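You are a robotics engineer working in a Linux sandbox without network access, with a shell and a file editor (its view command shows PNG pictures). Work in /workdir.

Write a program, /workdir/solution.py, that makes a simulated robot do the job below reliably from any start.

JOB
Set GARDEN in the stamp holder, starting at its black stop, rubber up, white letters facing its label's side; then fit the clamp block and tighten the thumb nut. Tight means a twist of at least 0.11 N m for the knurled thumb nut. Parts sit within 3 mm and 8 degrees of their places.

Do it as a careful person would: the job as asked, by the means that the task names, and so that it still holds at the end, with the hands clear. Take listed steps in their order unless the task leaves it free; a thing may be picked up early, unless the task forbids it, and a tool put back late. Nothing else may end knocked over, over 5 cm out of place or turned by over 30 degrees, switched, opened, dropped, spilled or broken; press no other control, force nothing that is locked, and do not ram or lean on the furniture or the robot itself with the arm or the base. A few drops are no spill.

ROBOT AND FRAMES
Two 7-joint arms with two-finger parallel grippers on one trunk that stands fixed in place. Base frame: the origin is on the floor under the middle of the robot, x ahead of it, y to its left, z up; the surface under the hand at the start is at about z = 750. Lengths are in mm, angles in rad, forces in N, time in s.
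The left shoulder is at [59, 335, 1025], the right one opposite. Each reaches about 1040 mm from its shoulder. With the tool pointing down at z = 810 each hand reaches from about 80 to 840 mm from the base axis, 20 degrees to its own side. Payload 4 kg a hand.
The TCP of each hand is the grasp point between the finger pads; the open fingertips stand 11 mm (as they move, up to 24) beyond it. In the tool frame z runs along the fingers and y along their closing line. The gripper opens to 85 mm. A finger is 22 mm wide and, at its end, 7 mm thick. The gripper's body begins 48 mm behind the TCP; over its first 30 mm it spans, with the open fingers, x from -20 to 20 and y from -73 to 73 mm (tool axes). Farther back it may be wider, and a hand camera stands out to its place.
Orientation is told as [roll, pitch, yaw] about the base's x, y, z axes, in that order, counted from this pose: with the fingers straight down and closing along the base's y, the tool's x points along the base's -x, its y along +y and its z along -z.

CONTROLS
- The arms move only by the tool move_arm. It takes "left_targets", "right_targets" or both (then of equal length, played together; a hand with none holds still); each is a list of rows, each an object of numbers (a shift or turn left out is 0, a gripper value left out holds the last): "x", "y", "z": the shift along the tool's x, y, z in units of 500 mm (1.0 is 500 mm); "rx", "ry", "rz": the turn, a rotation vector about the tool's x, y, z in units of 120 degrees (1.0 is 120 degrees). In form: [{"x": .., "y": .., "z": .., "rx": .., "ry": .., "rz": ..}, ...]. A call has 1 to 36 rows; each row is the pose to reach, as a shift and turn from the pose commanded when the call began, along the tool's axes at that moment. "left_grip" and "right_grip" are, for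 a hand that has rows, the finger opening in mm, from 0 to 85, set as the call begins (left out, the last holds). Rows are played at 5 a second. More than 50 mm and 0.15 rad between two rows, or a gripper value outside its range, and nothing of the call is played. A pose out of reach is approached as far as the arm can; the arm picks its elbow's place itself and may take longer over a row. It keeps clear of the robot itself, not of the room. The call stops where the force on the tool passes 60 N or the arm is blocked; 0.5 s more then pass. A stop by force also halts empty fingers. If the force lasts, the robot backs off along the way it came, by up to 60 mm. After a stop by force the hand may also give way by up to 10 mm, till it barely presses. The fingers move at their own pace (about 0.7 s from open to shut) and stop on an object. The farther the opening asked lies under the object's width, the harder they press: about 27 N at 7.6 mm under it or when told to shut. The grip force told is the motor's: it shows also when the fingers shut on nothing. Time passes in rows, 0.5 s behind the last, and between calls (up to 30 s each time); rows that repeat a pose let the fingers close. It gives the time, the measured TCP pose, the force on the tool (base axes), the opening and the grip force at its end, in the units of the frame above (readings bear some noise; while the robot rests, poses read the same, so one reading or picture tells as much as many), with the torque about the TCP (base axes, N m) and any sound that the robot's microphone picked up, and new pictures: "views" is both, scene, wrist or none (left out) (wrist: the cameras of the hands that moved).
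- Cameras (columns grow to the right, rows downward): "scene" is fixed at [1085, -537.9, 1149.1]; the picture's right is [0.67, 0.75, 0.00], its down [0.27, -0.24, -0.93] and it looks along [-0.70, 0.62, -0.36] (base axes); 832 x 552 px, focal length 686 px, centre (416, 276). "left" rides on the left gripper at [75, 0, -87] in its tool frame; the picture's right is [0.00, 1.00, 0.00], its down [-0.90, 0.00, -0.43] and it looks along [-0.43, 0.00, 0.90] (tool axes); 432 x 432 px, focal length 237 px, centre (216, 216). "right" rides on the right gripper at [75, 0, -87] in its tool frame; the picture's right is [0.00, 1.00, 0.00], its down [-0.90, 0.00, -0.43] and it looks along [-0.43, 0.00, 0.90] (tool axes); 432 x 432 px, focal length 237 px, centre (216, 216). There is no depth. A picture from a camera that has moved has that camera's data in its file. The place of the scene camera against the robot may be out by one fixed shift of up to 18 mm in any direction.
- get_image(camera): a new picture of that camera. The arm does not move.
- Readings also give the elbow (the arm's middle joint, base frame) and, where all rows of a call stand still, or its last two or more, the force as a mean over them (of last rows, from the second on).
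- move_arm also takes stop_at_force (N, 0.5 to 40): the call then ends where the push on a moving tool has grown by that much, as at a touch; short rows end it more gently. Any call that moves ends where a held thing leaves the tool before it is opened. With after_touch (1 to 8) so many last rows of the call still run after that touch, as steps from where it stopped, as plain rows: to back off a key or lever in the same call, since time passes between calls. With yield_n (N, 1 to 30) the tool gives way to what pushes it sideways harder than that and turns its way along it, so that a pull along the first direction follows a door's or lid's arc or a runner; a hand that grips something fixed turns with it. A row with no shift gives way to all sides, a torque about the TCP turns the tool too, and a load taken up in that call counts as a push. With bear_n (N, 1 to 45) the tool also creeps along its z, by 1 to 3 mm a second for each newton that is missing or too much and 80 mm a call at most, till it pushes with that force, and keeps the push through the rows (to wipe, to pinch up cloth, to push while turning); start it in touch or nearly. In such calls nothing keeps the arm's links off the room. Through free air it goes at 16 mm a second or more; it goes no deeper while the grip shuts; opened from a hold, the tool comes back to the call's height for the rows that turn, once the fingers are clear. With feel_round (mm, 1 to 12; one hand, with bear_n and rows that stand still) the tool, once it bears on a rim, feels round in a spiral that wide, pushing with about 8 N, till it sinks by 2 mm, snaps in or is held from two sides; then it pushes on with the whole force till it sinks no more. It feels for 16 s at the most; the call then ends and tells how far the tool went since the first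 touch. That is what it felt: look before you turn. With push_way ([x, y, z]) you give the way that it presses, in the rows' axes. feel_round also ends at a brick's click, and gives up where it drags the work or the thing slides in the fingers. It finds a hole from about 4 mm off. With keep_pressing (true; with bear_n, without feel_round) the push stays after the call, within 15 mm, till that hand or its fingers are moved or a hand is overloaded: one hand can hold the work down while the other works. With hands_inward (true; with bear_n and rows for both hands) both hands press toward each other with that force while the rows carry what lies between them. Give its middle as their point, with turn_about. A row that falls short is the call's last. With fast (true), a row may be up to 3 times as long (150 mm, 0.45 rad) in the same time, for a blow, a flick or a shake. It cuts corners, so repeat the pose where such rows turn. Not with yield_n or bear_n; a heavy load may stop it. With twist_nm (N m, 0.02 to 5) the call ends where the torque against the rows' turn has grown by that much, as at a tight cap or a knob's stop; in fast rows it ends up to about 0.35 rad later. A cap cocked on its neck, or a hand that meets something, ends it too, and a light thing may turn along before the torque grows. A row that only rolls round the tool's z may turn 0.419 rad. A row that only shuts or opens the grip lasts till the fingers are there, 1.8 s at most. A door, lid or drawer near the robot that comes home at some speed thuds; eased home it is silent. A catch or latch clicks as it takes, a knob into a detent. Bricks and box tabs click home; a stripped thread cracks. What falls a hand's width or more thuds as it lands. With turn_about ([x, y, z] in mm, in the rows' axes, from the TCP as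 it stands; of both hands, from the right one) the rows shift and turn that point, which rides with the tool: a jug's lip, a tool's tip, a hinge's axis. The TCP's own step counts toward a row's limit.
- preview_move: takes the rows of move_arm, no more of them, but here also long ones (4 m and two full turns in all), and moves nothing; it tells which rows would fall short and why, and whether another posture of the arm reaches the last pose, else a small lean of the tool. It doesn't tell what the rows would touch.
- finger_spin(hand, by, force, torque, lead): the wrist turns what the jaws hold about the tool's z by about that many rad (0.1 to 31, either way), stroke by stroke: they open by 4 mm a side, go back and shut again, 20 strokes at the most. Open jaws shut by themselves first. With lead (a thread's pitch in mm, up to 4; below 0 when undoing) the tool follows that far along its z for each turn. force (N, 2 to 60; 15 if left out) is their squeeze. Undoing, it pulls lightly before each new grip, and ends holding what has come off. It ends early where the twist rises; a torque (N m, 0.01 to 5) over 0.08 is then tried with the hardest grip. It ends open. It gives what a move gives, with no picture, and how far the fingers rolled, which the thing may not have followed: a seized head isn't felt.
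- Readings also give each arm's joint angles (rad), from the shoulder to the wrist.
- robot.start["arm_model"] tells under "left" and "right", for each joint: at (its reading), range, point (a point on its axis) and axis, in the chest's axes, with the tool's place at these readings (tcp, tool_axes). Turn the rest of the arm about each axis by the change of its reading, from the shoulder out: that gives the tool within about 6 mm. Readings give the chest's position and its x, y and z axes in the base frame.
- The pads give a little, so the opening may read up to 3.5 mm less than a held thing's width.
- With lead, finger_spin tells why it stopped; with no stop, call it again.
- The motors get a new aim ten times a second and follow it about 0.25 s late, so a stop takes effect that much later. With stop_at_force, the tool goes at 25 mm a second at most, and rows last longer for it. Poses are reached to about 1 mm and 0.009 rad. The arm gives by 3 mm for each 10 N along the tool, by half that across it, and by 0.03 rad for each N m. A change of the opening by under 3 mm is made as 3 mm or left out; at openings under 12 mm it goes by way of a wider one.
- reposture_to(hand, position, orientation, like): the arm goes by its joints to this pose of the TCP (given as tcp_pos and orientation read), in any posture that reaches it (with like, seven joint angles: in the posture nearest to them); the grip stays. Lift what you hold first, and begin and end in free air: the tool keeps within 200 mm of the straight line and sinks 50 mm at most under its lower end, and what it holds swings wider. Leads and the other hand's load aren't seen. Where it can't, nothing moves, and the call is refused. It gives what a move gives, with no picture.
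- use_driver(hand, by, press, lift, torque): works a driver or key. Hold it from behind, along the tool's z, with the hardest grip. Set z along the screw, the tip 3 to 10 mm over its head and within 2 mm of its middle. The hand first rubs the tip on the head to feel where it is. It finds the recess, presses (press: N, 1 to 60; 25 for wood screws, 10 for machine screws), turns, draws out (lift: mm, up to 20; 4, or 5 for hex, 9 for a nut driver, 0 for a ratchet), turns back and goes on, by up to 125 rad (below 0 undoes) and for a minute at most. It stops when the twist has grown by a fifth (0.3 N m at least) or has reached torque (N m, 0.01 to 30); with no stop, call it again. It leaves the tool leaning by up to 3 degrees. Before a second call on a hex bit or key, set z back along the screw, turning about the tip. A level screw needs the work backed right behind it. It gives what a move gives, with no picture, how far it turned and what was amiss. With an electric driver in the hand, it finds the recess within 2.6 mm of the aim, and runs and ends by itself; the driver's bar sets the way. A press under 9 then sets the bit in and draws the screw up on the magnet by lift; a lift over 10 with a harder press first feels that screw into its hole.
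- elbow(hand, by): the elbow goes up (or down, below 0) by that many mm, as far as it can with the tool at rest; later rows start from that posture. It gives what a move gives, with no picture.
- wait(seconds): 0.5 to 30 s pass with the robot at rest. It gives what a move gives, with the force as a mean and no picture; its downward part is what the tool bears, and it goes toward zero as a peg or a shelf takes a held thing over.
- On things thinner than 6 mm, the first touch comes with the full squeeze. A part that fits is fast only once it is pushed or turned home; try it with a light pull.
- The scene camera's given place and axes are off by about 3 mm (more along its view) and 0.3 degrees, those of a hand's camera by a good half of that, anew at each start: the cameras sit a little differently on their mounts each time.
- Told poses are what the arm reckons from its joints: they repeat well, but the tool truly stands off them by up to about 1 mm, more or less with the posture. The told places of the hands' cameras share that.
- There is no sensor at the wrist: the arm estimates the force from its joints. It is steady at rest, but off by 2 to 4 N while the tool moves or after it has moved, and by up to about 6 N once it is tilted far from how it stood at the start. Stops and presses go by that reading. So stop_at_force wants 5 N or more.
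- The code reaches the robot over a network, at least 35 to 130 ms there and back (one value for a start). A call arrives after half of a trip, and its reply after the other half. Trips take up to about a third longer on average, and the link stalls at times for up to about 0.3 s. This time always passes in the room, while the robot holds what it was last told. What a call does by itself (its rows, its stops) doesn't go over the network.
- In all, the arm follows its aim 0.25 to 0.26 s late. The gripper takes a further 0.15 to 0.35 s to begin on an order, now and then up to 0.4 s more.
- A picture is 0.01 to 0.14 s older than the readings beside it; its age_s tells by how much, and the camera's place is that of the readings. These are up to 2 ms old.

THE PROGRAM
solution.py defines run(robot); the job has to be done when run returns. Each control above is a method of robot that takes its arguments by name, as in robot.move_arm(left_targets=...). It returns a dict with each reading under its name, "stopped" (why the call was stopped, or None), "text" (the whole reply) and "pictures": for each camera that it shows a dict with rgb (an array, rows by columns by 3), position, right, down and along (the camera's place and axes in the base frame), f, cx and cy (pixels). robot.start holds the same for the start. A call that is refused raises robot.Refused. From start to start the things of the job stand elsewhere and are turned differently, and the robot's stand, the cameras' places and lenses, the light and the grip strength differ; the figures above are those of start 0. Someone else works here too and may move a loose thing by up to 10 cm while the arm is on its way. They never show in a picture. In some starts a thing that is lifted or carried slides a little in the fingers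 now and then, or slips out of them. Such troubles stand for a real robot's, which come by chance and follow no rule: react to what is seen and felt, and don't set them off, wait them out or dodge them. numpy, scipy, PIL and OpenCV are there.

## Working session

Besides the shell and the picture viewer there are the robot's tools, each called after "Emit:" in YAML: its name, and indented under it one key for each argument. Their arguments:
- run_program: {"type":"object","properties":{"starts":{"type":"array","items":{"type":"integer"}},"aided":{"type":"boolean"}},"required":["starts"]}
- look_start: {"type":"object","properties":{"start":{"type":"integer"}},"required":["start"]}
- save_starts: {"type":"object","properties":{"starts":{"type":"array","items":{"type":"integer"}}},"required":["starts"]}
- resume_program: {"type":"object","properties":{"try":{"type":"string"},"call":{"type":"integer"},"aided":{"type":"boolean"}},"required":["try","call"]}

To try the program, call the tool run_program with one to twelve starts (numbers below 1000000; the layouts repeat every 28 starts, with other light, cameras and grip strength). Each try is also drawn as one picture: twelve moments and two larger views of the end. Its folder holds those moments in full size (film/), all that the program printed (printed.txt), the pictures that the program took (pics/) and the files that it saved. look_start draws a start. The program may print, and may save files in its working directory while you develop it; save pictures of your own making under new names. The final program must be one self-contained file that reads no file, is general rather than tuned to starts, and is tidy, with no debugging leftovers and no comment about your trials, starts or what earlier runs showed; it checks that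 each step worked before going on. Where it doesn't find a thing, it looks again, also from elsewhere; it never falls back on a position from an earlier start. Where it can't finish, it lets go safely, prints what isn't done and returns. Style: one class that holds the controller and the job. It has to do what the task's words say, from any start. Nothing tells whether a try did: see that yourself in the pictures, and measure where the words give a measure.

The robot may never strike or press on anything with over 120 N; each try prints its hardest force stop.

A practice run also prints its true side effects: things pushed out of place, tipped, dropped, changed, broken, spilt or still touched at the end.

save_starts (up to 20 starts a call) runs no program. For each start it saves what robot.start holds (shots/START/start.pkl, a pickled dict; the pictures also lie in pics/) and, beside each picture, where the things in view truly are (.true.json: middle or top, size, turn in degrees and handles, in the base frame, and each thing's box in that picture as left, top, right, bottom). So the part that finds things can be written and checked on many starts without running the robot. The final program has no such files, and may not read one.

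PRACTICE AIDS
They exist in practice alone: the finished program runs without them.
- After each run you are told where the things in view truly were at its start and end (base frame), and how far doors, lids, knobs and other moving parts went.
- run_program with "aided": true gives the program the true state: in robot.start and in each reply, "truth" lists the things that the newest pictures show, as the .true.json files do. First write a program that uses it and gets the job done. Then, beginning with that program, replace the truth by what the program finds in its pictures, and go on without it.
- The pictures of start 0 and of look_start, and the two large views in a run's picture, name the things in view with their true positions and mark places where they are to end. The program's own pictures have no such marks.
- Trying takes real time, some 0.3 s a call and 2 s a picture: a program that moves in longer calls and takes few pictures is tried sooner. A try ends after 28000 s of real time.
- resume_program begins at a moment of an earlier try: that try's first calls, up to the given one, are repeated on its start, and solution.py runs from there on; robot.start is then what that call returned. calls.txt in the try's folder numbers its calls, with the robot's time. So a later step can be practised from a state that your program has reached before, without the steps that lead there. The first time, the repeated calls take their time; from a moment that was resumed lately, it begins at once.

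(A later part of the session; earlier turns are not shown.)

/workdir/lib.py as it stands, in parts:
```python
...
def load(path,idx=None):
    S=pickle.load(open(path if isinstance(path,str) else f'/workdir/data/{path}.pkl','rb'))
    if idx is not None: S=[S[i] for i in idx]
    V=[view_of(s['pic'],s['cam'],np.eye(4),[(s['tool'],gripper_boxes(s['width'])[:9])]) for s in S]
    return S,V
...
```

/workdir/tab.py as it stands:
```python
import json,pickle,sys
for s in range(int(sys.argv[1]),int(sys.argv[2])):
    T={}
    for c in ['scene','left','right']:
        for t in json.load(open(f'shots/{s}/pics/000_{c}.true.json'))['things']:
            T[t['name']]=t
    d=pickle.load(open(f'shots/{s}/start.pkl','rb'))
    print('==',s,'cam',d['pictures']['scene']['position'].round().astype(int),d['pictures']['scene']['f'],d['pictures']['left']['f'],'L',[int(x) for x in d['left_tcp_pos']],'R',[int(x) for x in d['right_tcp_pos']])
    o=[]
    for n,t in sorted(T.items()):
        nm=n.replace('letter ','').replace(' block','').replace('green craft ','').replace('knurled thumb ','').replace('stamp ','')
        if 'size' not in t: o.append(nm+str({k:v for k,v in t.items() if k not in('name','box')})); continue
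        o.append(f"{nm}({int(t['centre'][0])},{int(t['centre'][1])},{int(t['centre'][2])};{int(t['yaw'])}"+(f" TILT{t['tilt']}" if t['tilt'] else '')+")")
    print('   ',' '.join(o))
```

```bash
cd /workdir; cat lib.py t7.py core_exp.py collect.py
```

```text
import pickle,glob,time,sys
for f in ('a_geom','b_models','c_vision','d_find'): exec(compile(open(f'/workdir/src/{f}.py').read(),f,'exec'))
np.set_printoptions(precision=2,suppress=True,linewidth=170)
def load(path,idx=None):
    S=pickle.load(open(path if isinstance(path,str) else f'/workdir/data/{path}.pkl','rb'))
    if idx is not None: S=[S[i] for i in idx]
    V=[view_of(s['pic'],s['cam'],np.eye(4),[(s['tool'],gripper_boxes(s['width'])[:9])]) for s in S]
    return S,V
KIND={'letter':'block','clamp':'clamp','knurled':'nut','stamp':'holder','green':'board'}
def true_parts(truth):
    out={}
    for n,t in truth.items():
        k=KIND.get(n.split()[0])
        if k and ('board' not in n or 'craft' in n):
            p=part_of(k,pose_of(t['centre'],turn(Z,np.radians(t['yaw']))));p.tilt=t['tilt'];p.name=n.split()[1].upper() if k=='block' else k;p.true=p.pose.copy();out[p.name]=p
    return out
def draw(view,parts,k=2):
    im=cv2.resize(view.rgb[...,::-1].astype(np.uint8),None,fx=k,fy=k,interpolation=cv2.INTER_CUBIC)
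    for p in parts:
        m=edge_matches(p,view,parts,1.5)
        if m is None: continue
        for u,w in zip(project(view,m[0])[0],m[3]): cv2.circle(im,tuple(((u+.5)*k-.5).round().astype(int)),1 if k>2 else 0,(0,255,255) if w>.5 else (255,0,255),-1)
    return im
def tile(ims,nc,path='/workdir/v/a.png'):
    ims=list(ims)
    while len(ims)%nc: ims.append(ims[0]*0)
    cv2.imwrite(path,np.vstack([np.hstack(ims[i:i+nc]) for i in range(0,len(ims),nc)]))
from lib import *
for s in map(int,sys.argv[1:]):
    S,V=load(s,range(10));T=true_parts(S[9]['truth']);t00=time.time()
    M={h:np.eye(4) for h in HANDS}
    b=find_board(V,T['board'].pose);adjust([b],[prior_of(b,RESTING)],V,mounts=M,reaches=(8,6,4,3,2,1.5))
    print('==',s,end='')
    pl=apply(b.pose,np.c_[grid(np.arange(-400,400,3.5),np.arange(-230,230,3.5)),np.zeros(229*132)])[:,:2];P=[]
    for k,n,keep in(('holder',2,1),('block',13,9),('clamp',4,1),('nut',4,1)):
        t=time.time();F=search(k,b.pose,V,pl,P,n);o=[];P+=F[:keep]
        for p in F:
            q=min(T.values(),key=lambda q:np.linalg.norm((q.true-p.pose)[:3,3])+1e3*(q.kind=='board'));e=np.linalg.norm((q.true-p.pose)[:3,3]);p.q=q
            tl=np.degrees(angle_between(level(k,p.pose)[2],p.pose[2,:3]))
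            o.append(f"{q.name if e<25 else '-'}{'' if e<2.5 or e>=25 else '!%d'%e}:{p.match:.2f}"+(f'/t{tl:.0f}({q.tilt})' if e<5 and(tl>1 or q.tilt%90) else ''))
            if k in('clamp','nut'):
                ev=evidence(p.model,p.pose[None],V,sharp=True,masks=sight_masks(p,V,P));o[-1]+=f'(e{ev[0][0]:.2f} c{ev[1][0]:.2f} n{ev[2][0]:.0f} o{past_edge(b.pose,p.pose[:3,3])[0]:.0f} z{p.pose[2,3]:.0f})'
        if k!='holder': print(' |',*(o[7:10]+[x for x in o[:7] if '/' in x or '!' in x] if k=='block' else o[:2]),end='')
        if k=='block': adjust(P+[b],[prior_of(p,RESTING) for p in P+[b]],V,mounts=M,reaches=(4,3,2,1.5))
    print(f' {time.time()-t00:.0f}s')
    pickle.dump((M,b.pose,[(p.kind,p.pose,p.q.name) for p in P]),open(f'data/found{s}.pk','wb'))
import pickle
SAFE_Z = BOARD_Z + 55.0
class C:
    def __init__(s, robot):
        s.robot, s.reading = robot, robot.start
        chest = pose_of(robot.start["chest position"], np.array(robot.start["chest axes"]).T)
        s.arms = {h: arm_geometry(robot.start["arm_model"][h], chest) for h in HANDS} if 'arm_model' in robot.start else pickle.load(open('/workdir/arms.pkl','rb'))
        s.aim = {h: s.tool(h) for h in HANDS}; s.shots = []; s.parked = set(); s.log=[]
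        s.truth = {t['name']: t for t in robot.start.get('truth',[])}
    def tool(s, h):
        return pose_of(s.reading[h + "_tcp_pos"], Rotation.from_euler("xyz", s.reading[h + "_orientation"]).as_matrix() @ DOWN)
    def say(s,h,tag):
        r=s.reading
        print(tag, r['t'], r[h+'_tcp_pos'], r[h+'_orientation'], 'F',r[h+'_wrist_force'],'T',r[h+'_ft_torque'],'w',r[h+'_width'],r[h+'_grip_force'],r['stopped'])
    def play(s, h, poses, grip=None, **kw):
        for i in range(0, len(poses), 30):
            rows = [untwist(inverse(s.aim[h]) @ p) / np.repeat([500, np.radians(120)], 3) for p in poses[i:i + 30]]
            a = {h + "_targets": [dict(zip(("x", "y", "z", "rx", "ry", "rz"), map(float, r))) for r in rows]}
            if grip is not None: a[h + "_grip"] = grip
            s.reading = s.robot.move_arm(**a,**kw); s.aim[h] = poses[i:i + 30][-1]
            e = untwist(inverse(s.aim[h]) @ s.tool(h))
            if s.reading["stopped"] or 'bear_n' in kw or np.linalg.norm(e[:3]) > 3 or np.linalg.norm(e[3:]) > .02:
                s.aim[h] = s.tool(h)
    def travel(s, h, goal, grip=None):
        arm = s.arms[h]
        roll = posture(arm, goal).roll - arm.roll_sign * s.reading[h + "_joint angles"][6]
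        s.play(h, between(s.aim[h], goal, roll), grip); s.parked.discard(h)
    def use(s, h):
        o = HANDS[h == "left"]; side = 1 if o == "left" else -1
        if o not in s.parked:
            s.travel(o, pose_of((360, side * 540, 1000), turn(Z, side * 2.4) @ DOWN)); s.parked.add(o)
    def shot(s,h,tag):
        o = s.robot.get_image(camera=h)
        for t in o.get('truth',[]): s.truth[t['name']] = t
        s.shots.append(dict(tag=tag, cam=h, pic=o['pictures'][h], tool=s.tool(h), width=s.reading[h + '_width'], truth=dict(s.truth)))
    def line(s,h,goal,step=35,**kw):
        s.play(h,between(s.aim[h],goal,None,step),**kw)
    def grip(s,h,w):
        s.play(h,[s.aim[h]],w)
    def best(s,h,p,yaw,n=2):
        return min((pose_of(p,turn(Z,yaw+k*2*np.pi/n)@DOWN) for k in range(n)),key=lambda q:strain(s.arms[h],q)+.1*abs(posture(s.arms[h],q).roll))
import pickle
SAFE_Z = BOARD_Z + 55.0
def camera_pose(p):
    return pose_of(p["position"], Rotation.from_matrix(np.array([p["right"], p["down"], p["along"]]).T).as_matrix())
def rough_board(pictures):
    xs, ys = np.arange(200, 1050, 5.0), np.arange(-700, 700, 5.0)
    pts = np.c_[grid(xs, ys), np.full(len(xs) * len(ys), BOARD_Z)]
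    votes, seen = np.zeros(len(pts)), np.zeros(len(pts))
    for p in pictures.values():
        q = apply(inverse(camera_pose(p)), pts)
        u = (q[:, :2] / q[:, 2:] * p["f"] + [p["cx"], p["cy"]]).astype(int)
        rgb = cv2.blur(p["rgb"], (3, 3)).astype(float)
        ok = (q[:, 2] > 0) & (u >= 0).all(1) & (u < rgb.shape[1::-1]).all(1)
        c = rgb[u[ok, 1], u[ok, 0]]
        lit = c.max(1) > 45
        votes[ok] += lit * np.where((c[:, 1] > 1.15 * c[:, 0]) & (c[:, 1] > c[:, 2]), 1, -1); seen[ok] += lit
    votes = (votes / np.maximum(seen, 1)).reshape(len(xs), len(ys)).astype(np.float32)
    best = []
    offs = np.c_[grid(np.arange(-66, 67) * 5.0, np.arange(-66, 67) * 5.0), np.zeros(133 * 133)]
    for yaw in np.radians(np.arange(0, 180, 3)):
        k = (np.abs(offs @ turn(Z, yaw))[:, :2] < BOARD_SIZE[:2] / 2).all(1).reshape(133, 133).astype(np.float32)
        m = cv2.filter2D(votes, -1, k / k.sum(), borderType=cv2.BORDER_CONSTANT)
        i, j = np.unravel_index(m.argmax(), m.shape); best.append((m[i, j], xs[i], ys[j], yaw))
    return max(best)
class C:
    def __init__(s, robot):
        s.robot, s.reading = robot, robot.start
        chest = pose_of(robot.start["chest position"], np.array(robot.start["chest axes"]).T)
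        s.arms = {h: arm_geometry(robot.start["arm_model"][h], chest) for h in HANDS}
        s.aim = {h: s.tool(h) for h in HANDS}; s.shots = []; s.parked = set(); s.log=[]
        s.truth = {t['name']: t for t in robot.start['truth']}
    def tool(s, h):
        return pose_of(s.reading[h + "_tcp_pos"], Rotation.from_euler("xyz", s.reading[h + "_orientation"]).as_matrix() @ DOWN)
    def play(s, h, poses, grip=None):
        for i in range(0, len(poses), 21):
            rows = [untwist(inverse(s.aim[h]) @ p) / np.repeat([500, np.radians(120)], 3) for p in poses[i:i + 21]]
            a = {h + "_targets": [dict(zip(("x", "y", "z", "rx", "ry", "rz"), map(float, r))) for r in rows]}
            if grip is not None: a[h + "_grip"] = grip
            s.reading = s.robot.move_arm(**a); s.aim[h] = poses[i:i + 21][-1]
            e = untwist(inverse(s.aim[h]) @ s.tool(h)); s.log.append((h,e,s.reading[h+'_joint angles'],posture(s.arms[h],s.aim[h]).__dict__))
            if s.reading["stopped"] or np.linalg.norm(e[:3]) > 3 or np.linalg.norm(e[3:]) > .02:
                print("SHORT", h, e.round(3), s.reading["stopped"], s.reading[h + "_joint angles"]); s.aim[h] = s.tool(h)
    def travel(s, h, goal, grip=None):
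        arm = s.arms[h]
        roll = posture(arm, goal).roll - arm.roll_sign * s.reading[h + "_joint angles"][6]
        s.play(h, between(s.aim[h], goal, roll), grip); s.parked.discard(h)
    def use(s, h):
        o = HANDS[h == "left"]; side = 1 if o == "left" else -1
        if o not in s.parked:
            s.travel(o, pose_of((360, side * 540, 1000), turn(Z, side * 2.4) @ DOWN)); s.parked.add(o)
    def look(s, point, heading, distance, off, tag, grip=85):
        best = []
        for h, dy, lean in itertools.product(HANDS, np.radians(np.arange(-180, 180, 15)), (0, .2, .4, .6)):
            out = unit((point - s.arms[h].shoulder) * (1, 1, 0))
            R = turn(np.cross(out, Z), lean) @ turn(Z, heading + dy) @ DOWN
            p = pose_of(point - R @ (CAMERA_AT + distance * np.array([-np.sin(off), 0, np.cos(off)])), R)
            p = shifted(p, Z * max(0, SAFE_Z - lowest(p, corners(gripper_boxes(grip)))))
            best.append((strain(s.arms[h], p) + abs(dy) + 2 * lean + (h in s.parked) * .4 + max(0, -point[1] * np.sign(s.arms[h].shoulder[1])) / 150, h, p))
        c, h, p = min(best, key=lambda b: b[0])
        if not np.isfinite(c): print("no view", tag); return
        s.use(h); s.travel(h, p, grip); s.play(h, [p])
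        o = s.robot.get_image(camera=h)
        for t in o['truth']: s.truth[t['name']] = t
        s.shots.append(dict(tag=tag, cam=h, pic=o['pictures'][h], tool=s.tool(h), width=s.reading[h + '_width'], truth=dict(s.truth)))
def run(robot):
    c = C(robot)
    sc, x, y, yaw = rough_board(robot.start["pictures"]); t = c.truth['green craft board']
    print('board', round(sc, 2), x - t['centre'][0], y - t['centre'][1], round(np.degrees(yaw) - 180 - t['yaw']))
    B = pose_of((x, y, 770), turn(Z, yaw))
    cells = [(a, b) for b in (80, -80) for a in (-290, -145)] + [(0, -80), (0, 80)] + [(a, b) for b in (80, -80) for a in (145, 290)]
    for a, b in cells:
        d = -B[:3, 1] * np.sign(b)
        c.look(apply(B, np.array([a, b, 0.])), np.arctan2(d[1], d[0]), 200, 0.17, 'survey')
    rng = np.random.default_rng(int(x + y + 2000))
    names = [f'letter {l} block' for l in 'garden'] + ['clamp block', 'knurled thumb nut', 'stamp holder']
    for n in sorted(names, key=lambda n: -c.truth[n]['centre'][1]):
        t = c.truth[n]
        hd = np.radians(t['yaw']) + np.pi / 2 * rng.integers(4) if 'holder' not in n else np.radians(t['yaw']) + np.pi * rng.integers(2)
        c.look(np.array(t['centre']), hd, 175 if 'holder' in n else 150, 0.3 if 'holder' in n else 0.48, n, 85 if 'holder' in n else 32)
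    pickle.dump(c.shots, open('shots.pkl', 'wb')); pickle.dump(c.log, open('log.pkl', 'wb'))
```

```bash
cd /workdir; python3 tab.py 0 28 2>&1 | cut -c1-250 | head -70; cat e6.py; cat shots/0/pics/*scene.true.json 2>/dev/null | head -c 1500; ls shots/0 shots/0/pics
```

```text
== 0 cam [1085 -538 1149] 686.3 237.1 L [432, 155, 1058] R [471, -269, 1066]
    clamp(541,-184,767;-33) board(587,-69,754;-90) nut(688,-273,765;-167) a(608,256,766;118) d(483,-125,775;22) e(671,215,775;66) g(693,43,775;-22) n(568,92,775;-73) o(578,-239,775;-86) r(528,-82,775;137) s(577,166,775;-86) t(643,-309,775;-83) holder
== 1 cam [ 888  711 1170] 718.5 237.1 L [454, 298, 1108] R [456, -57, 1010]
    clamp(723,6,766;152 TILT15) board(600,33,754;-88) nut(522,265,765;24) a(629,-97,775;-35) d(486,-48,775;-153) e(745,169,760;-89 TILT90) g(558,-112,775;178) n(621,320,775;-46) o(596,-138,775;-84) r(673,268,775;-13) s(581,267,775;-84) t(663,-205,775
== 2 cam [ 976 -483 1214] 758.3 237.1 L [411, 205, 1107] R [449, -94, 1099]
    clamp(516,203,767;-109) board(590,136,754;-90) nut(494,13,765;-64) a(566,239,775;88) d(539,-135,775;68) e(695,193,775;99) g(486,-111,775;111) n(664,237,775;61) o(580,-34,775;-86) r(533,394,775;-54) s(581,371,775;-86) t(645,-104,775;-83) holder(62
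== 3 cam [ 985 -527 1220] 715.3 237.1 L [503, 203, 1029] R [437, -141, 1062]
    black journal pen(747,394,755;-88 TILT90) clamp(565,183,767;3) curl of backing paper{'centre': [816.0, 62.0, 753.0], 'corners': [[845.0, 72.0, 750.0], [837.0, 76.0, 756.0], [797.0, 35.0, 750.0], [797.0, 35.0, 756.0]], 'top_z': 756.0, 'own_corners
== 4 cam [ 232 -752 1221] 758.3 237.1 L [518, 161, 1032] R [484, -246, 1064]
    black journal pen(747,344,755;-88 TILT90) clamp(625,53,767;-148) curl of backing paper{'centre': [816.0, 12.0, 753.0], 'corners': [[845.0, 22.0, 750.0], [837.0, 26.0, 756.0], [797.0, -15.0, 750.0], [797.0, -15.0, 756.0]], 'top_z': 756.0, 'own_cor
== 5 cam [ 786  713 1072] 698.9 237.1 L [488, 239, 1069] R [520, -155, 1009]
    clamp(511,-133,767;-19) double-sided tape roll(788,-338,754;177 TILT1) board(601,3,754;-89) nut(537,155,765;73) a(563,85,775;179) d(587,-29,775;124) e(691,254,775;103) g(494,-272,775;-104) n(741,-32,760;13 TILT90) o(593,-167,775;-85) r(516,-179,7
== 6 cam [ 990  334 1062] 722.2 237.1 L [540, 56, 1102] R [443, -313, 1099]
    clamp(503,-131,767;44) board(600,-90,754;-90) nut(515,-391,761;-2 TILT26) a(710,-155,775;160) d(510,-191,775;-13) e(664,-225,775;-114) g(703,-97,775;-57) n(604,-37,775;100) o(590,-260,775;-86) r(493,-295,775;-106) s(590,145,775;-86) t(655,-330,77
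== 7 cam [1125 -417 1109] 758.3 237.1 L [456, 295, 1073] R [506, -196, 1049]
    clamp(708,245,767;1) double-sided tape roll(788,-338,754;177 TILT1) board(600,10,754;-90) nut(499,-25,765;127) a(634,286,775;0) d(529,-149,775;-93) e(546,19,775;-105) g(536,57,775;12) n(719,323,760;-119 TILT90) o(590,-160,775;-86) r(713,42,775;-1
== 8 cam [1201  139 1240] 758.3 237.1 L [539, 66, 1091] R [490, -405, 1056]
    clamp(459,-203,760;-90 TILT90) double-sided tape roll(788,-438,754;177 TILT1) board(605,-92,754;-91) nut(668,-401,760;-172 TILT90) a(698,56,775;113) d(524,-142,775;24) e(497,-54,775;-99) g(528,-380,775;-85) n(571,-134,775;-156) o(593,-262,775;-87
== 9 cam [ 714 -740 1060] 758.3 237.1 L [435, 326, 1081] R [436, -144, 1106]
    clamp(668,-13,767;-105) nut(588,184,765;91) a(759,348,775;160) d(585,-220,775;-141) e(568,144,775;-8) g(564,-91,775;64) n(735,43,775;-98) o(640,-110,775;-86) r(687,-78,775;-74) s(640,295,775;-86) t(705,-180,775;-83) holder(751,171,779;-100)
== 10 cam [1241 -174 1076] 745.0 237.1 L [505, 199, 1053] R [441, -129, 1060]
    clamp(543,-100,767;124) board(642,14,754;-92) nut(528,-192,765;93) a(560,207,775;-161) d(672,-108,775;-23) e(564,72,775;-66) g(724,-124,775;-30) n(752,165,775;1) o(627,-156,775;-88) r(748,-31,775;17) s(639,249,775;-88) t(689,-228,775;-85) pen cap
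== 11 cam [1164  495 1214] 757.8 237.1 L [461, 288, 1040] R [446, -109, 1053]
    clamp(753,-109,767;-87) board(650,60,754;-90) nut(548,151,765;-55) a(580,293,775;96) d(694,-73,775;113) e(641,46,775;-106) g(570,-134,775;-168) n(763,15,775;-69) o(640,-110,775;-86) r(537,22,775;71) s(640,295,775;-86) t(705,-180,775;-83) holder(7
== 12 cam [1110 -661 1062] 758.3 237.1 L [450, 90, 1028] R [500, -480, 1020]
    clamp(639,73,767;-178) double-sided tape roll(788,-438,754;177 TILT1) board(599,-132,754;-88) nut(608,-358,765;-73) a(715,-128,775;156) d(473,-277,766;-56) e(589,-97,775;150) g(576,-184,775;-157) n(596,-21,775;106) o(596,-303,775;-84) r(528,55,77
== 13 cam [ 995 -690 1157] 699.6 237.1 L [446, 110, 1040] R [468, -275, 1026]
    clamp(482,-162,767;-103) double-sided tape roll(738,-438,754;177 TILT1) board(550,-90,754;-90) nut(603,-368,765;-104) a(652,96,775;-133) d(695,-294,760;-86 TILT90) e(469,124,775;-138) g(488,-377,775;136) n(596,135,775;-92) o(540,-260,775;-86) r(4
== 14 cam [ 930  801 1063] 730.4 237.1 L [523, 350, 1032] R [531, -114, 1012]
    clamp(717,350,765;58 TILT15) double-sided tape roll(788,-238,754;177 TILT1) board(590,95,754;-90) nut(611,13,765;-36) a(686,218,775;-179) d(741,-101,760;-172 TILT90) e(581,134,775;79) g(478,45,775;-87) n(493,307,775;-23) o(581,-75,775;-86) r(518,
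== 15 cam [1188 -458 1048] 749.9 237.1 L [431, 159, 1075] R [490, -234, 1062]
    clamp(718,186,767;-71) board(691,34,754;-90) nut(644,-248,765;-154) a(686,66,775;150) d(585,-177,775;27) e(836,25,760;9 TILT90) g(719,-172,775;-175) n(637,63,775;-121) o(680,-136,775;-86) r(732,37,775;65) s(682,269,775;-86) t(744,-207,775;-83) ho
== 16 cam [1122 -266 1211] 690.2 237.1 L [517, 354, 1003] R [434, -152, 1059]
    black journal pen(747,444,755;-88 TILT90) clamp(719,-36,765;65 TILT19) board(596,61,754;-91) nut(480,29,765;-165) a(572,206,775;-126) d(526,-9,775;125) e(703,283,775;56) g(754,219,760;-150 TILT90) n(622,114,775;-102) o(582,-109,775;-87) r(629,186
== 17 cam [1197 -297 1228] 711.4 237.1 L [488, 236, 1062] R [411, -204, 1085]
    black journal pen(747,394,755;-88 TILT90) clamp(725,-204,766;58 TILT17) board(600,10,754;-90) nut(586,-236,765;-13) a(512,80,775;-25) d(538,-278,775;-110) e(643,-99,775;-65) g(751,-136,760;-88 TILT90) n(598,97,775;123) o(590,-160,775;-86) r(500,-
== 18 cam [1010  588 1112] 758.3 237.1 L [488, 238, 1064] R [492, -230, 1063]
    black journal pen(747,394,755;-88 TILT90) clamp(504,261,767;-180) double-sided tape roll(788,-338,754;177 TILT1) board(600,57,754;-91) nut(558,0,765;28) a(600,-42,775;-99) d(489,-198,775;109) e(556,297,775;-89) g(482,-146,775;25) n(545,140,775;-5
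== 19 cam [1237 -209 1200] 758.3 237.1 L [421, 184, 1066] R [409, -210, 1080]
    black journal pen(697,344,755;-88 TILT90) clamp(488,135,767;-117) board(550,-40,754;-90) nut(444,49,765;127) a(661,154,775;-103) d(529,-348,760;170 TILT90) e(435,129,775;-37) g(441,-175,775;73) n(547,121,775;-1) o(540,-210,775;-86) r(544,232,775;
== 20 cam [1255 -302 1239] 758.3 237.1 L [447, 104, 1049] R [471, -270, 1023]
    clamp(542,-372,767;41) double-sided tape roll(788,-438,754;177 TILT1) board(594,-100,754;-92) nut(574,-16,765;172) a(601,85,775;107) d(631,-382,775;72) e(664,220,760;1 TILT90) g(591,-221,775;-8) n(538,163,775;11) o(579,-269,775;-88) r(489,63,775;
== 21 cam [ 679 -719 1115] 727.2 237.1 L [494, 226, 1047] R [477, -259, 1087]
    black journal pen(747,344,755;-88 TILT90) clamp(504,-43,767;-34) board(603,-34,754;-90) nut(472,-243,760;91 TILT90) a(717,143,775;130) d(507,-177,775;52) e(706,-156,775;171) g(608,19,775;59) n(554,96,775;-109) o(592,-204,775;-86) r(508,13,775;10)
== 22 cam [1136 -438 1202] 690.3 237.1 L [458, 291, 1078] R [521, -152, 1019]
    clamp(640,-32,767;-110) double-sided tape roll(838,-288,754;177 TILT1) board(651,62,754;-90) nut(540,190,765;94) a(541,1,775;-97) d(554,-157,775;-54) e(717,337,775;-79) g(660,-251,760;157 TILT90) n(677,241,775;42) o(641,-109,775;-86) r(681,-92,77
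== 23 cam [ 150 -771 1199] 728.1 237.1 L [423, 178, 1100] R [510, -185, 1012]
    bead page marker{'centre': [792.0, -71.0, 755.0], 'moves': 'turns', 'axis': [-0.51, -0.86, 0.0], 'pivot': [799.0, -75.0, 755.0], 'now': 0.4, 'shut_open': [-100.0, 100.0]} clamp(457,-308,767;-3) board(546,-43,754;-88) nut(662,-10,765;-5) a(636,246
== 24 cam [1279  -29 1053] 758.3 237.1 L [421, 343, 1066] R [452, -83, 1047]
    clamp(490,138,767;179) board(594,145,754;-91) nut(541,347,765;-13) a(493,353,775;154) d(567,-122,775;13) e(552,258,775;99) g(559,66,775;-20) n(482,272,775;116) o(583,-24,775;-87) r(489,228,775;-72) s(586,380,775;-87) t(647,-95,775;-84) holder(685
== 25 cam [1060  464 1244] 758.3 237.1 L [453, 75, 1068] R [447, -307, 1085]
    clamp(553,-306,767;-132) board(647,-40,754;-91) nut(639,-274,765;123) a(533,-119,775;77) d(616,-356,760;-177 TILT90) e(725,87,775;-138) g(744,-165,775;-134) n(575,160,775;31) o(634,-209,775;-87) r(582,-26,775;170) s(642,195,775;-87) t(697,-281,77
== 26 cam [1156  232 1222] 742.4 237.1 L [445, 113, 1098] R [470, -272, 1063]
    clamp(660,155,767;159) board(600,-40,754;-90) nut(508,194,765;6) a(702,48,775;-38) d(591,-313,775;72) e(507,38,775;-142) g(549,-215,775;37) n(507,-90,775;20) o(590,-210,775;-86) r(639,-145,775;55) s(590,195,775;-86) t(655,-280,775;-83) holder(731
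== 27 cam [ 138 -576 1098] 743.7 237.1 L [474, 355, 1083] R [373, -40, 1099]
    black journal pen(747,444,755;-88 TILT90) clamp(724,-60,765;1 TILT13) board(593,41,754;-88) nut(507,78,765;-113) a(675,297,775;91) d(585,32,775;31) e(549,316,775;53) g(537,-205,775;-111) n(490,178,775;88) o(588,-129,775;-84) r(499,3,775;-70) s(57
def run(robot):
    c=C(robot);h='right'
    def txt(): print(' | '.join(l for l in c.reading['text'].split('\n') if not l.startswith(('left','chest','right_elb','right_joint'))))
    def tr(): print([(c.truth[k]['centre'],c.truth[k]['yaw'],c.truth[k]['foot_top_z']) for k in('knurled thumb nut','stamp holder','clamp block')])
    p=np.array([725.2,-97.4,779+STUD_Z+13-9+24.3])
    q=c.best(h,p,np.radians(38),4)
    c.travel(h,shifted(q,Z*25));c.line(h,shifted(q,Z*4));c.shot(h,'nut near');c.say(h,'near');tr()
    c.line(h,shifted(q,-Z*12),1,stop_at_force=6);txt();print('depth',q[2,3]-c.tool(h)[2,3]);c.shot(h,'nut down');tr()
    for i in range(5):
        c.reading=robot.finger_spin(hand=h,by=12,force=15,torque=0.2,lead=1.0);txt();c.aim[h]=c.tool(h);print('depth',q[2,3]-c.tool(h)[2,3]);c.shot(h,'spun')
        tr()
    c.line(h,shifted(c.aim[h],Z*50));c.shot(h,'end')
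    pickle.dump(c.shots, open('shots.pkl', 'wb'))
{"time_s": 0.0, "things": [{"name": "stamp holder", "centre": [679.0, -134.0, 779.0], "size": [200.0, 44.0, 40.0], "yaw": 38.0, "tilt": 0, "foot_top_z": [759.0, 799.0], "box": [347, 384, 556, 449]}, {"name": "letter g block", "centre": [693.0, 43.0, 775.0], "size": [20.0, 20.0, 33.0], "yaw": -22.0, "tilt": 0, "foot_top_z": [759.0, 792.0], "box": [559, 341, 585, 377]}, {"name": "letter a block", "centre": [608.0, 256.0, 766.0], "size": [20.0, 20.0, 33.0], "yaw": 118.0, "tilt": 0, "foot_top_z": [750.0, 783.0], "box": [603, 281, 621, 309]}, {"name": "letter r block", "centre": [528.0, -82.0, 775.0], "size": [20.0, 20.0, 33.0], "yaw": 137.0, "tilt": 0, "foot_top_z": [759.0, 792.0], "box": [383, 327, 401, 359]}, {"name": "letter d block", "centre": [483.0, -125.0, 775.0], "size": [20.0, 20.0, 33.0], "yaw": 22.0, "tilt": 0, "foot_top_z": [759.0, 792.0], "box": [328, 324, 352, 358]}, {"name": "letter e block", "centre": [671.0, 215.0, 775.0], "size": [20.0, 20.0, 33.0], "yaw": 66.0, "tilt": 0, "foot_top_z": [759.0, 792.0], "box": [625, 295, 650, 326]}, {"name": "letter n block", "centre": [568.0, 92.0, 775.0], "size": [20.0, 20.0, 33.0], "yaw": -73.0, "tilt": 0, "foot_top_z": [759.0, 792.0], "box": [504, 297, 525, 328]}, {"name": "clamp block", "centre": [541.0, -184.0, 767.0], "size": [64.0, 20.0, 17.0], "yaw": -33.0, "tilt": 0, "foot_top_z": [759.0, 776.0], "box": [317, 361, 338, 406]}, {"name": "knurled thumb nut", "centre": [688.0, -273.0, 765.0], "size": [22.0, 22.0, 13.0], "yashots/0:
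pics
start.pkl

shots/0/pics:
000_left.json
000_left.png
000_left.true.json
000_right.json
000_right.png
000_right.true.json
000_scene.json
000_scene.png
000_scene.true.json
```

View /workdir/start0/pics/000_scene.png

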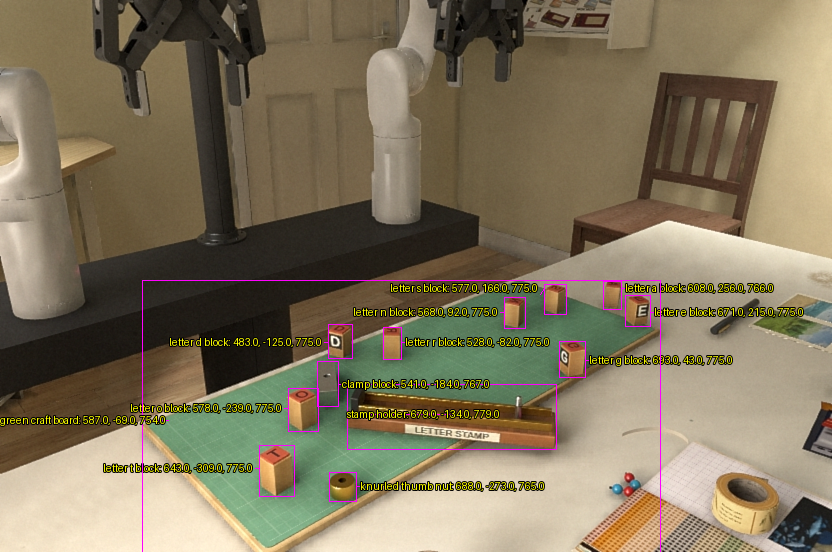

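```bash
cd /workdir; cat > tab2.py <<'E'
import json,glob,numpy as np
out={}
for s in range(28):
    T={}
    for f in glob.glob(f'shots/{s}/pics/*.true.json'):
        for t in json.load(open(f))['things']: T[t['name']]=t
    h=T['stamp holder'];b=T['green craft board']
    print(s,'holder',h['centre'],h['yaw'],h['tilt'],'board',b['centre'][:2],b['yaw'],len([n for n in T if n.startswith('letter')]),'clamp block' in T,'knurled thumb nut' in T)
    out[s]=T
import pickle;pickle.dump(out,open('data/layouts.pk','wb'))
E
python3 tab2.py; ls data; python3 - <<'E'
import pickle
print(pickle.load(open('/workdir/arms.pkl','rb')))
s=pickle.load(open('/workdir/shots/0/start.pkl','rb'));print(s.keys());print(s['arm_model']['left'])
E
```

```text
0 holder [679.0, -134.0, 779.0] 38.0 0 board [587.0, -69.0] -90.0 9 True True
1 holder [537.0, 75.0, 779.0] -125.0 0 board [600.0, 33.0] -88.0 9 True True
2 holder [624.0, 99.0, 779.0] -175.0 0 board [590.0, 136.0] -90.0 9 True True
3 holder [701.0, -49.0, 779.0] -17.0 0 board [597.0, 25.0] -90.0 9 True True
4 holder [665.0, -108.0, 779.0] 92.0 0 board [600.0, -40.0] -90.0 9 True True
5 holder [651.0, 7.0, 779.0] -89.0 0 board [601.0, 3.0] -89.0 9 True True
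6 holder [650.0, -87.0, 779.0] -90.0 0 board [600.0, -90.0] -90.0 9 True True
7 holder [648.0, 25.0, 779.0] 88.0 0 board [600.0, 10.0] -90.0 9 True True
8 holder [707.0, -108.0, 779.0] 175.0 0 board [605.0, -92.0] -91.0 9 True True
1.pkl
13.pkl
14.pkl
15.pkl
16.pkl
17.pkl
19.pkl
21.pkl
23.pkl
26.pkl
27.pkl
6.pkl
7.pkl
8.pkl
found1.pk
found13.pk
found14.pk
found15.pk
found16.pk
found17.pk
found19.pk
found21.pk
found23.pk
found26.pk
found27.pk
found6.pk
found7.pk
found8.pk
{'left': namespace(shoulder=array([  60.166,  329.988, 1024.8  ]), upper=np.float64(420.7783739690052), fore=np.float64(314.4260326372484), hand=np.float64(309.50105007899407), roll_sign=np.float64(1.0)), 'right': namespace(shoulder=array([  60.034, -330.012, 1024.8  ]), upper=np.float64(420.8623171537219), fore=np.float64(314.38757927119195), hand=np.float64(309.5013731795063), roll_sign=np.float64(-1.0))}
dict_keys(['stopped', 'text', 't', 'left_tcp_pos', 'left_orientation', 'left_wrist_force', 'left_ft_torque', 'left_width', 'left_grip_force', 'left_joint angles', 'left_elbow', 'right_tcp_pos', 'right_orientation', 'right_wrist_force', 'right_ft_torque', 'right_width', 'right_grip_force', 'right_joint angles', 'right_elbow', 'chest position', 'chest axes', 'pictures', 'arm_model'])
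{'at': [-0.2721, 0.42132, -1.05435, 1.50901, 0.37036, 1.42332, 2.34258], 'range': [[-3.05433, 3.05433], [-2.19911, 2.19911], [-3.05433, 3.05433], [0.03491, 2.53073], [-3.05433, 3.05433], [-2.04204, 2.04204], [-3.05433, 3.05433]], 'point': [[60.0, 330.0, -128.4], [58.6, 335.2, 0.0], [139.7, 364.4, 192.0], [218.6, 383.2, 386.2], [358.5, 231.2, 358.2], [431.6, 156.0, 342.9], [432.0, 156.0, 175.4]], 'axis': [[0.0, 0.0, -1.0], [-0.2688, 0.9632, 0.0], [0.3939, 0.1099, 0.9126], [0.6316, 0.6889, -0.3556], [0.6909, -0.7083, -0.1452], [0.7161, 0.698, 0.0028], [0.0032, 0.0007, -1.0]], 'slides': [False, False, False, False, False, False, False], 'tcp': [432.4, 156.1, 33.4], 'tool_axes': [[-1.0, -0.0008, -0.0032], [-0.0008, 1.0, 0.0007], [0.0032, 0.0007, -1.0]]}Traceback (most recent call last):
  File "/workdir/tab2.py", line 7, in <module>
    h=T['stamp holder'];b=T['green craft board']
                          ~^^^^^^^^^^^^^^^^^^^^^
KeyError: 'green craft board'
```

```bash
cd /workdir; cat > tab2.py <<'E'
import json,glob,numpy as np
out={}
for s in range(28):
    T={}
    for f in glob.glob(f'shots/{s}/pics/*.true.json'):
        for t in json.load(open(f))['things']: T[t['name']]=t
    h=T.get('stamp holder');b=T.get('green craft board')
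    print(s,'holder',h and (h['centre'],h['yaw'],h['tilt']),'board',b and (b['centre'][:2],b['yaw']),len([n for n in T if n.startswith('letter')]),'clamp block' in T,'knurled thumb nut' in T, [n for n in T if 'board' in n and n!='green craft board'])
    out[s]=T
import pickle;pickle.dump(out,open('data/layouts.pk','wb'))
E
python3 tab2.py
```

```text
0 holder ([679.0, -134.0, 779.0], 38.0, 0) board ([587.0, -69.0], -90.0) 9 True True []
1 holder ([537.0, 75.0, 779.0], -125.0, 0) board ([600.0, 33.0], -88.0) 9 True True []
2 holder ([624.0, 99.0, 779.0], -175.0, 0) board ([590.0, 136.0], -90.0) 9 True True []
3 holder ([701.0, -49.0, 779.0], -17.0, 0) board ([597.0, 25.0], -90.0) 9 True True []
4 holder ([665.0, -108.0, 779.0], 92.0, 0) board ([600.0, -40.0], -90.0) 9 True True []
5 holder ([651.0, 7.0, 779.0], -89.0, 0) board ([601.0, 3.0], -89.0) 9 True True []
6 holder ([650.0, -87.0, 779.0], -90.0, 0) board ([600.0, -90.0], -90.0) 9 True True []
7 holder ([648.0, 25.0, 779.0], 88.0, 0) board ([600.0, 10.0], -90.0) 9 True True []
8 holder ([707.0, -108.0, 779.0], 175.0, 0) board ([605.0, -92.0], -91.0) 9 True True []
9 holder ([751.0, 171.0, 779.0], -100.0, 0) board None 9 True True []
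10 holder ([662.0, 19.0, 779.0], -83.0, 0) board ([642.0, 14.0], -92.0) 9 True True []
11 holder ([746.0, 217.0, 779.0], 166.0, 0) board ([650.0, 60.0], -90.0) 9 True True []
12 holder ([649.0, -127.0, 779.0], -88.0, 0) board ([599.0, -132.0], -88.0) 9 True True []
13 holder ([628.0, -89.0, 779.0], 57.0, 0) board ([550.0, -90.0], -90.0) 9 True True []
14 holder ([672.0, 25.0, 779.0], -86.0, 0) board ([590.0, 95.0], -90.0) 9 True True []
15 holder ([721.0, -62.0, 779.0], 173.0, 0) board ([691.0, 34.0], -90.0) 9 True True []
16 holder ([620.0, 53.0, 779.0], 8.0, 0) board ([596.0, 61.0], -91.0) 9 True True []
17 holder ([712.0, 114.0, 779.0], -53.0, 0) board ([600.0, 10.0], -90.0) 9 True True []
18 holder ([625.0, 85.0, 779.0], 88.0, 0) board ([600.0, 57.0], -91.0) 9 True True []
19 holder ([637.0, -37.0, 779.0], 50.0, 0) board ([550.0, -40.0], -90.0) 9 True True []
20 holder ([699.0, -130.0, 779.0], -56.0, 0) board ([594.0, -100.0], -92.0) 9 True True []
21 holder ([684.0, -22.0, 779.0], 86.0, 0) board ([603.0, -34.0], -90.0) 9 True True []
22 holder ([648.0, 100.0, 779.0], -13.0, 0) board ([651.0, 62.0], -90.0) 9 True True []
23 holder ([619.0, 133.0, 779.0], 179.0, 0) board ([546.0, -43.0], -88.0) 9 True True []
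24 holder ([685.0, 142.0, 779.0], -170.0, 0) board ([594.0, 145.0], -91.0) 9 True True []
25 holder ([726.0, -8.0, 779.0], 17.0, 0) board ([647.0, -40.0], -91.0) 9 True True []
26 holder ([731.0, -117.0, 776.0], 93.0, 14) board ([600.0, -40.0], -90.0) 9 True True []
27 holder ([697.0, 160.0, 779.0], 56.0, 0) board ([593.0, 41.0], -88.0) 8 True True []
```

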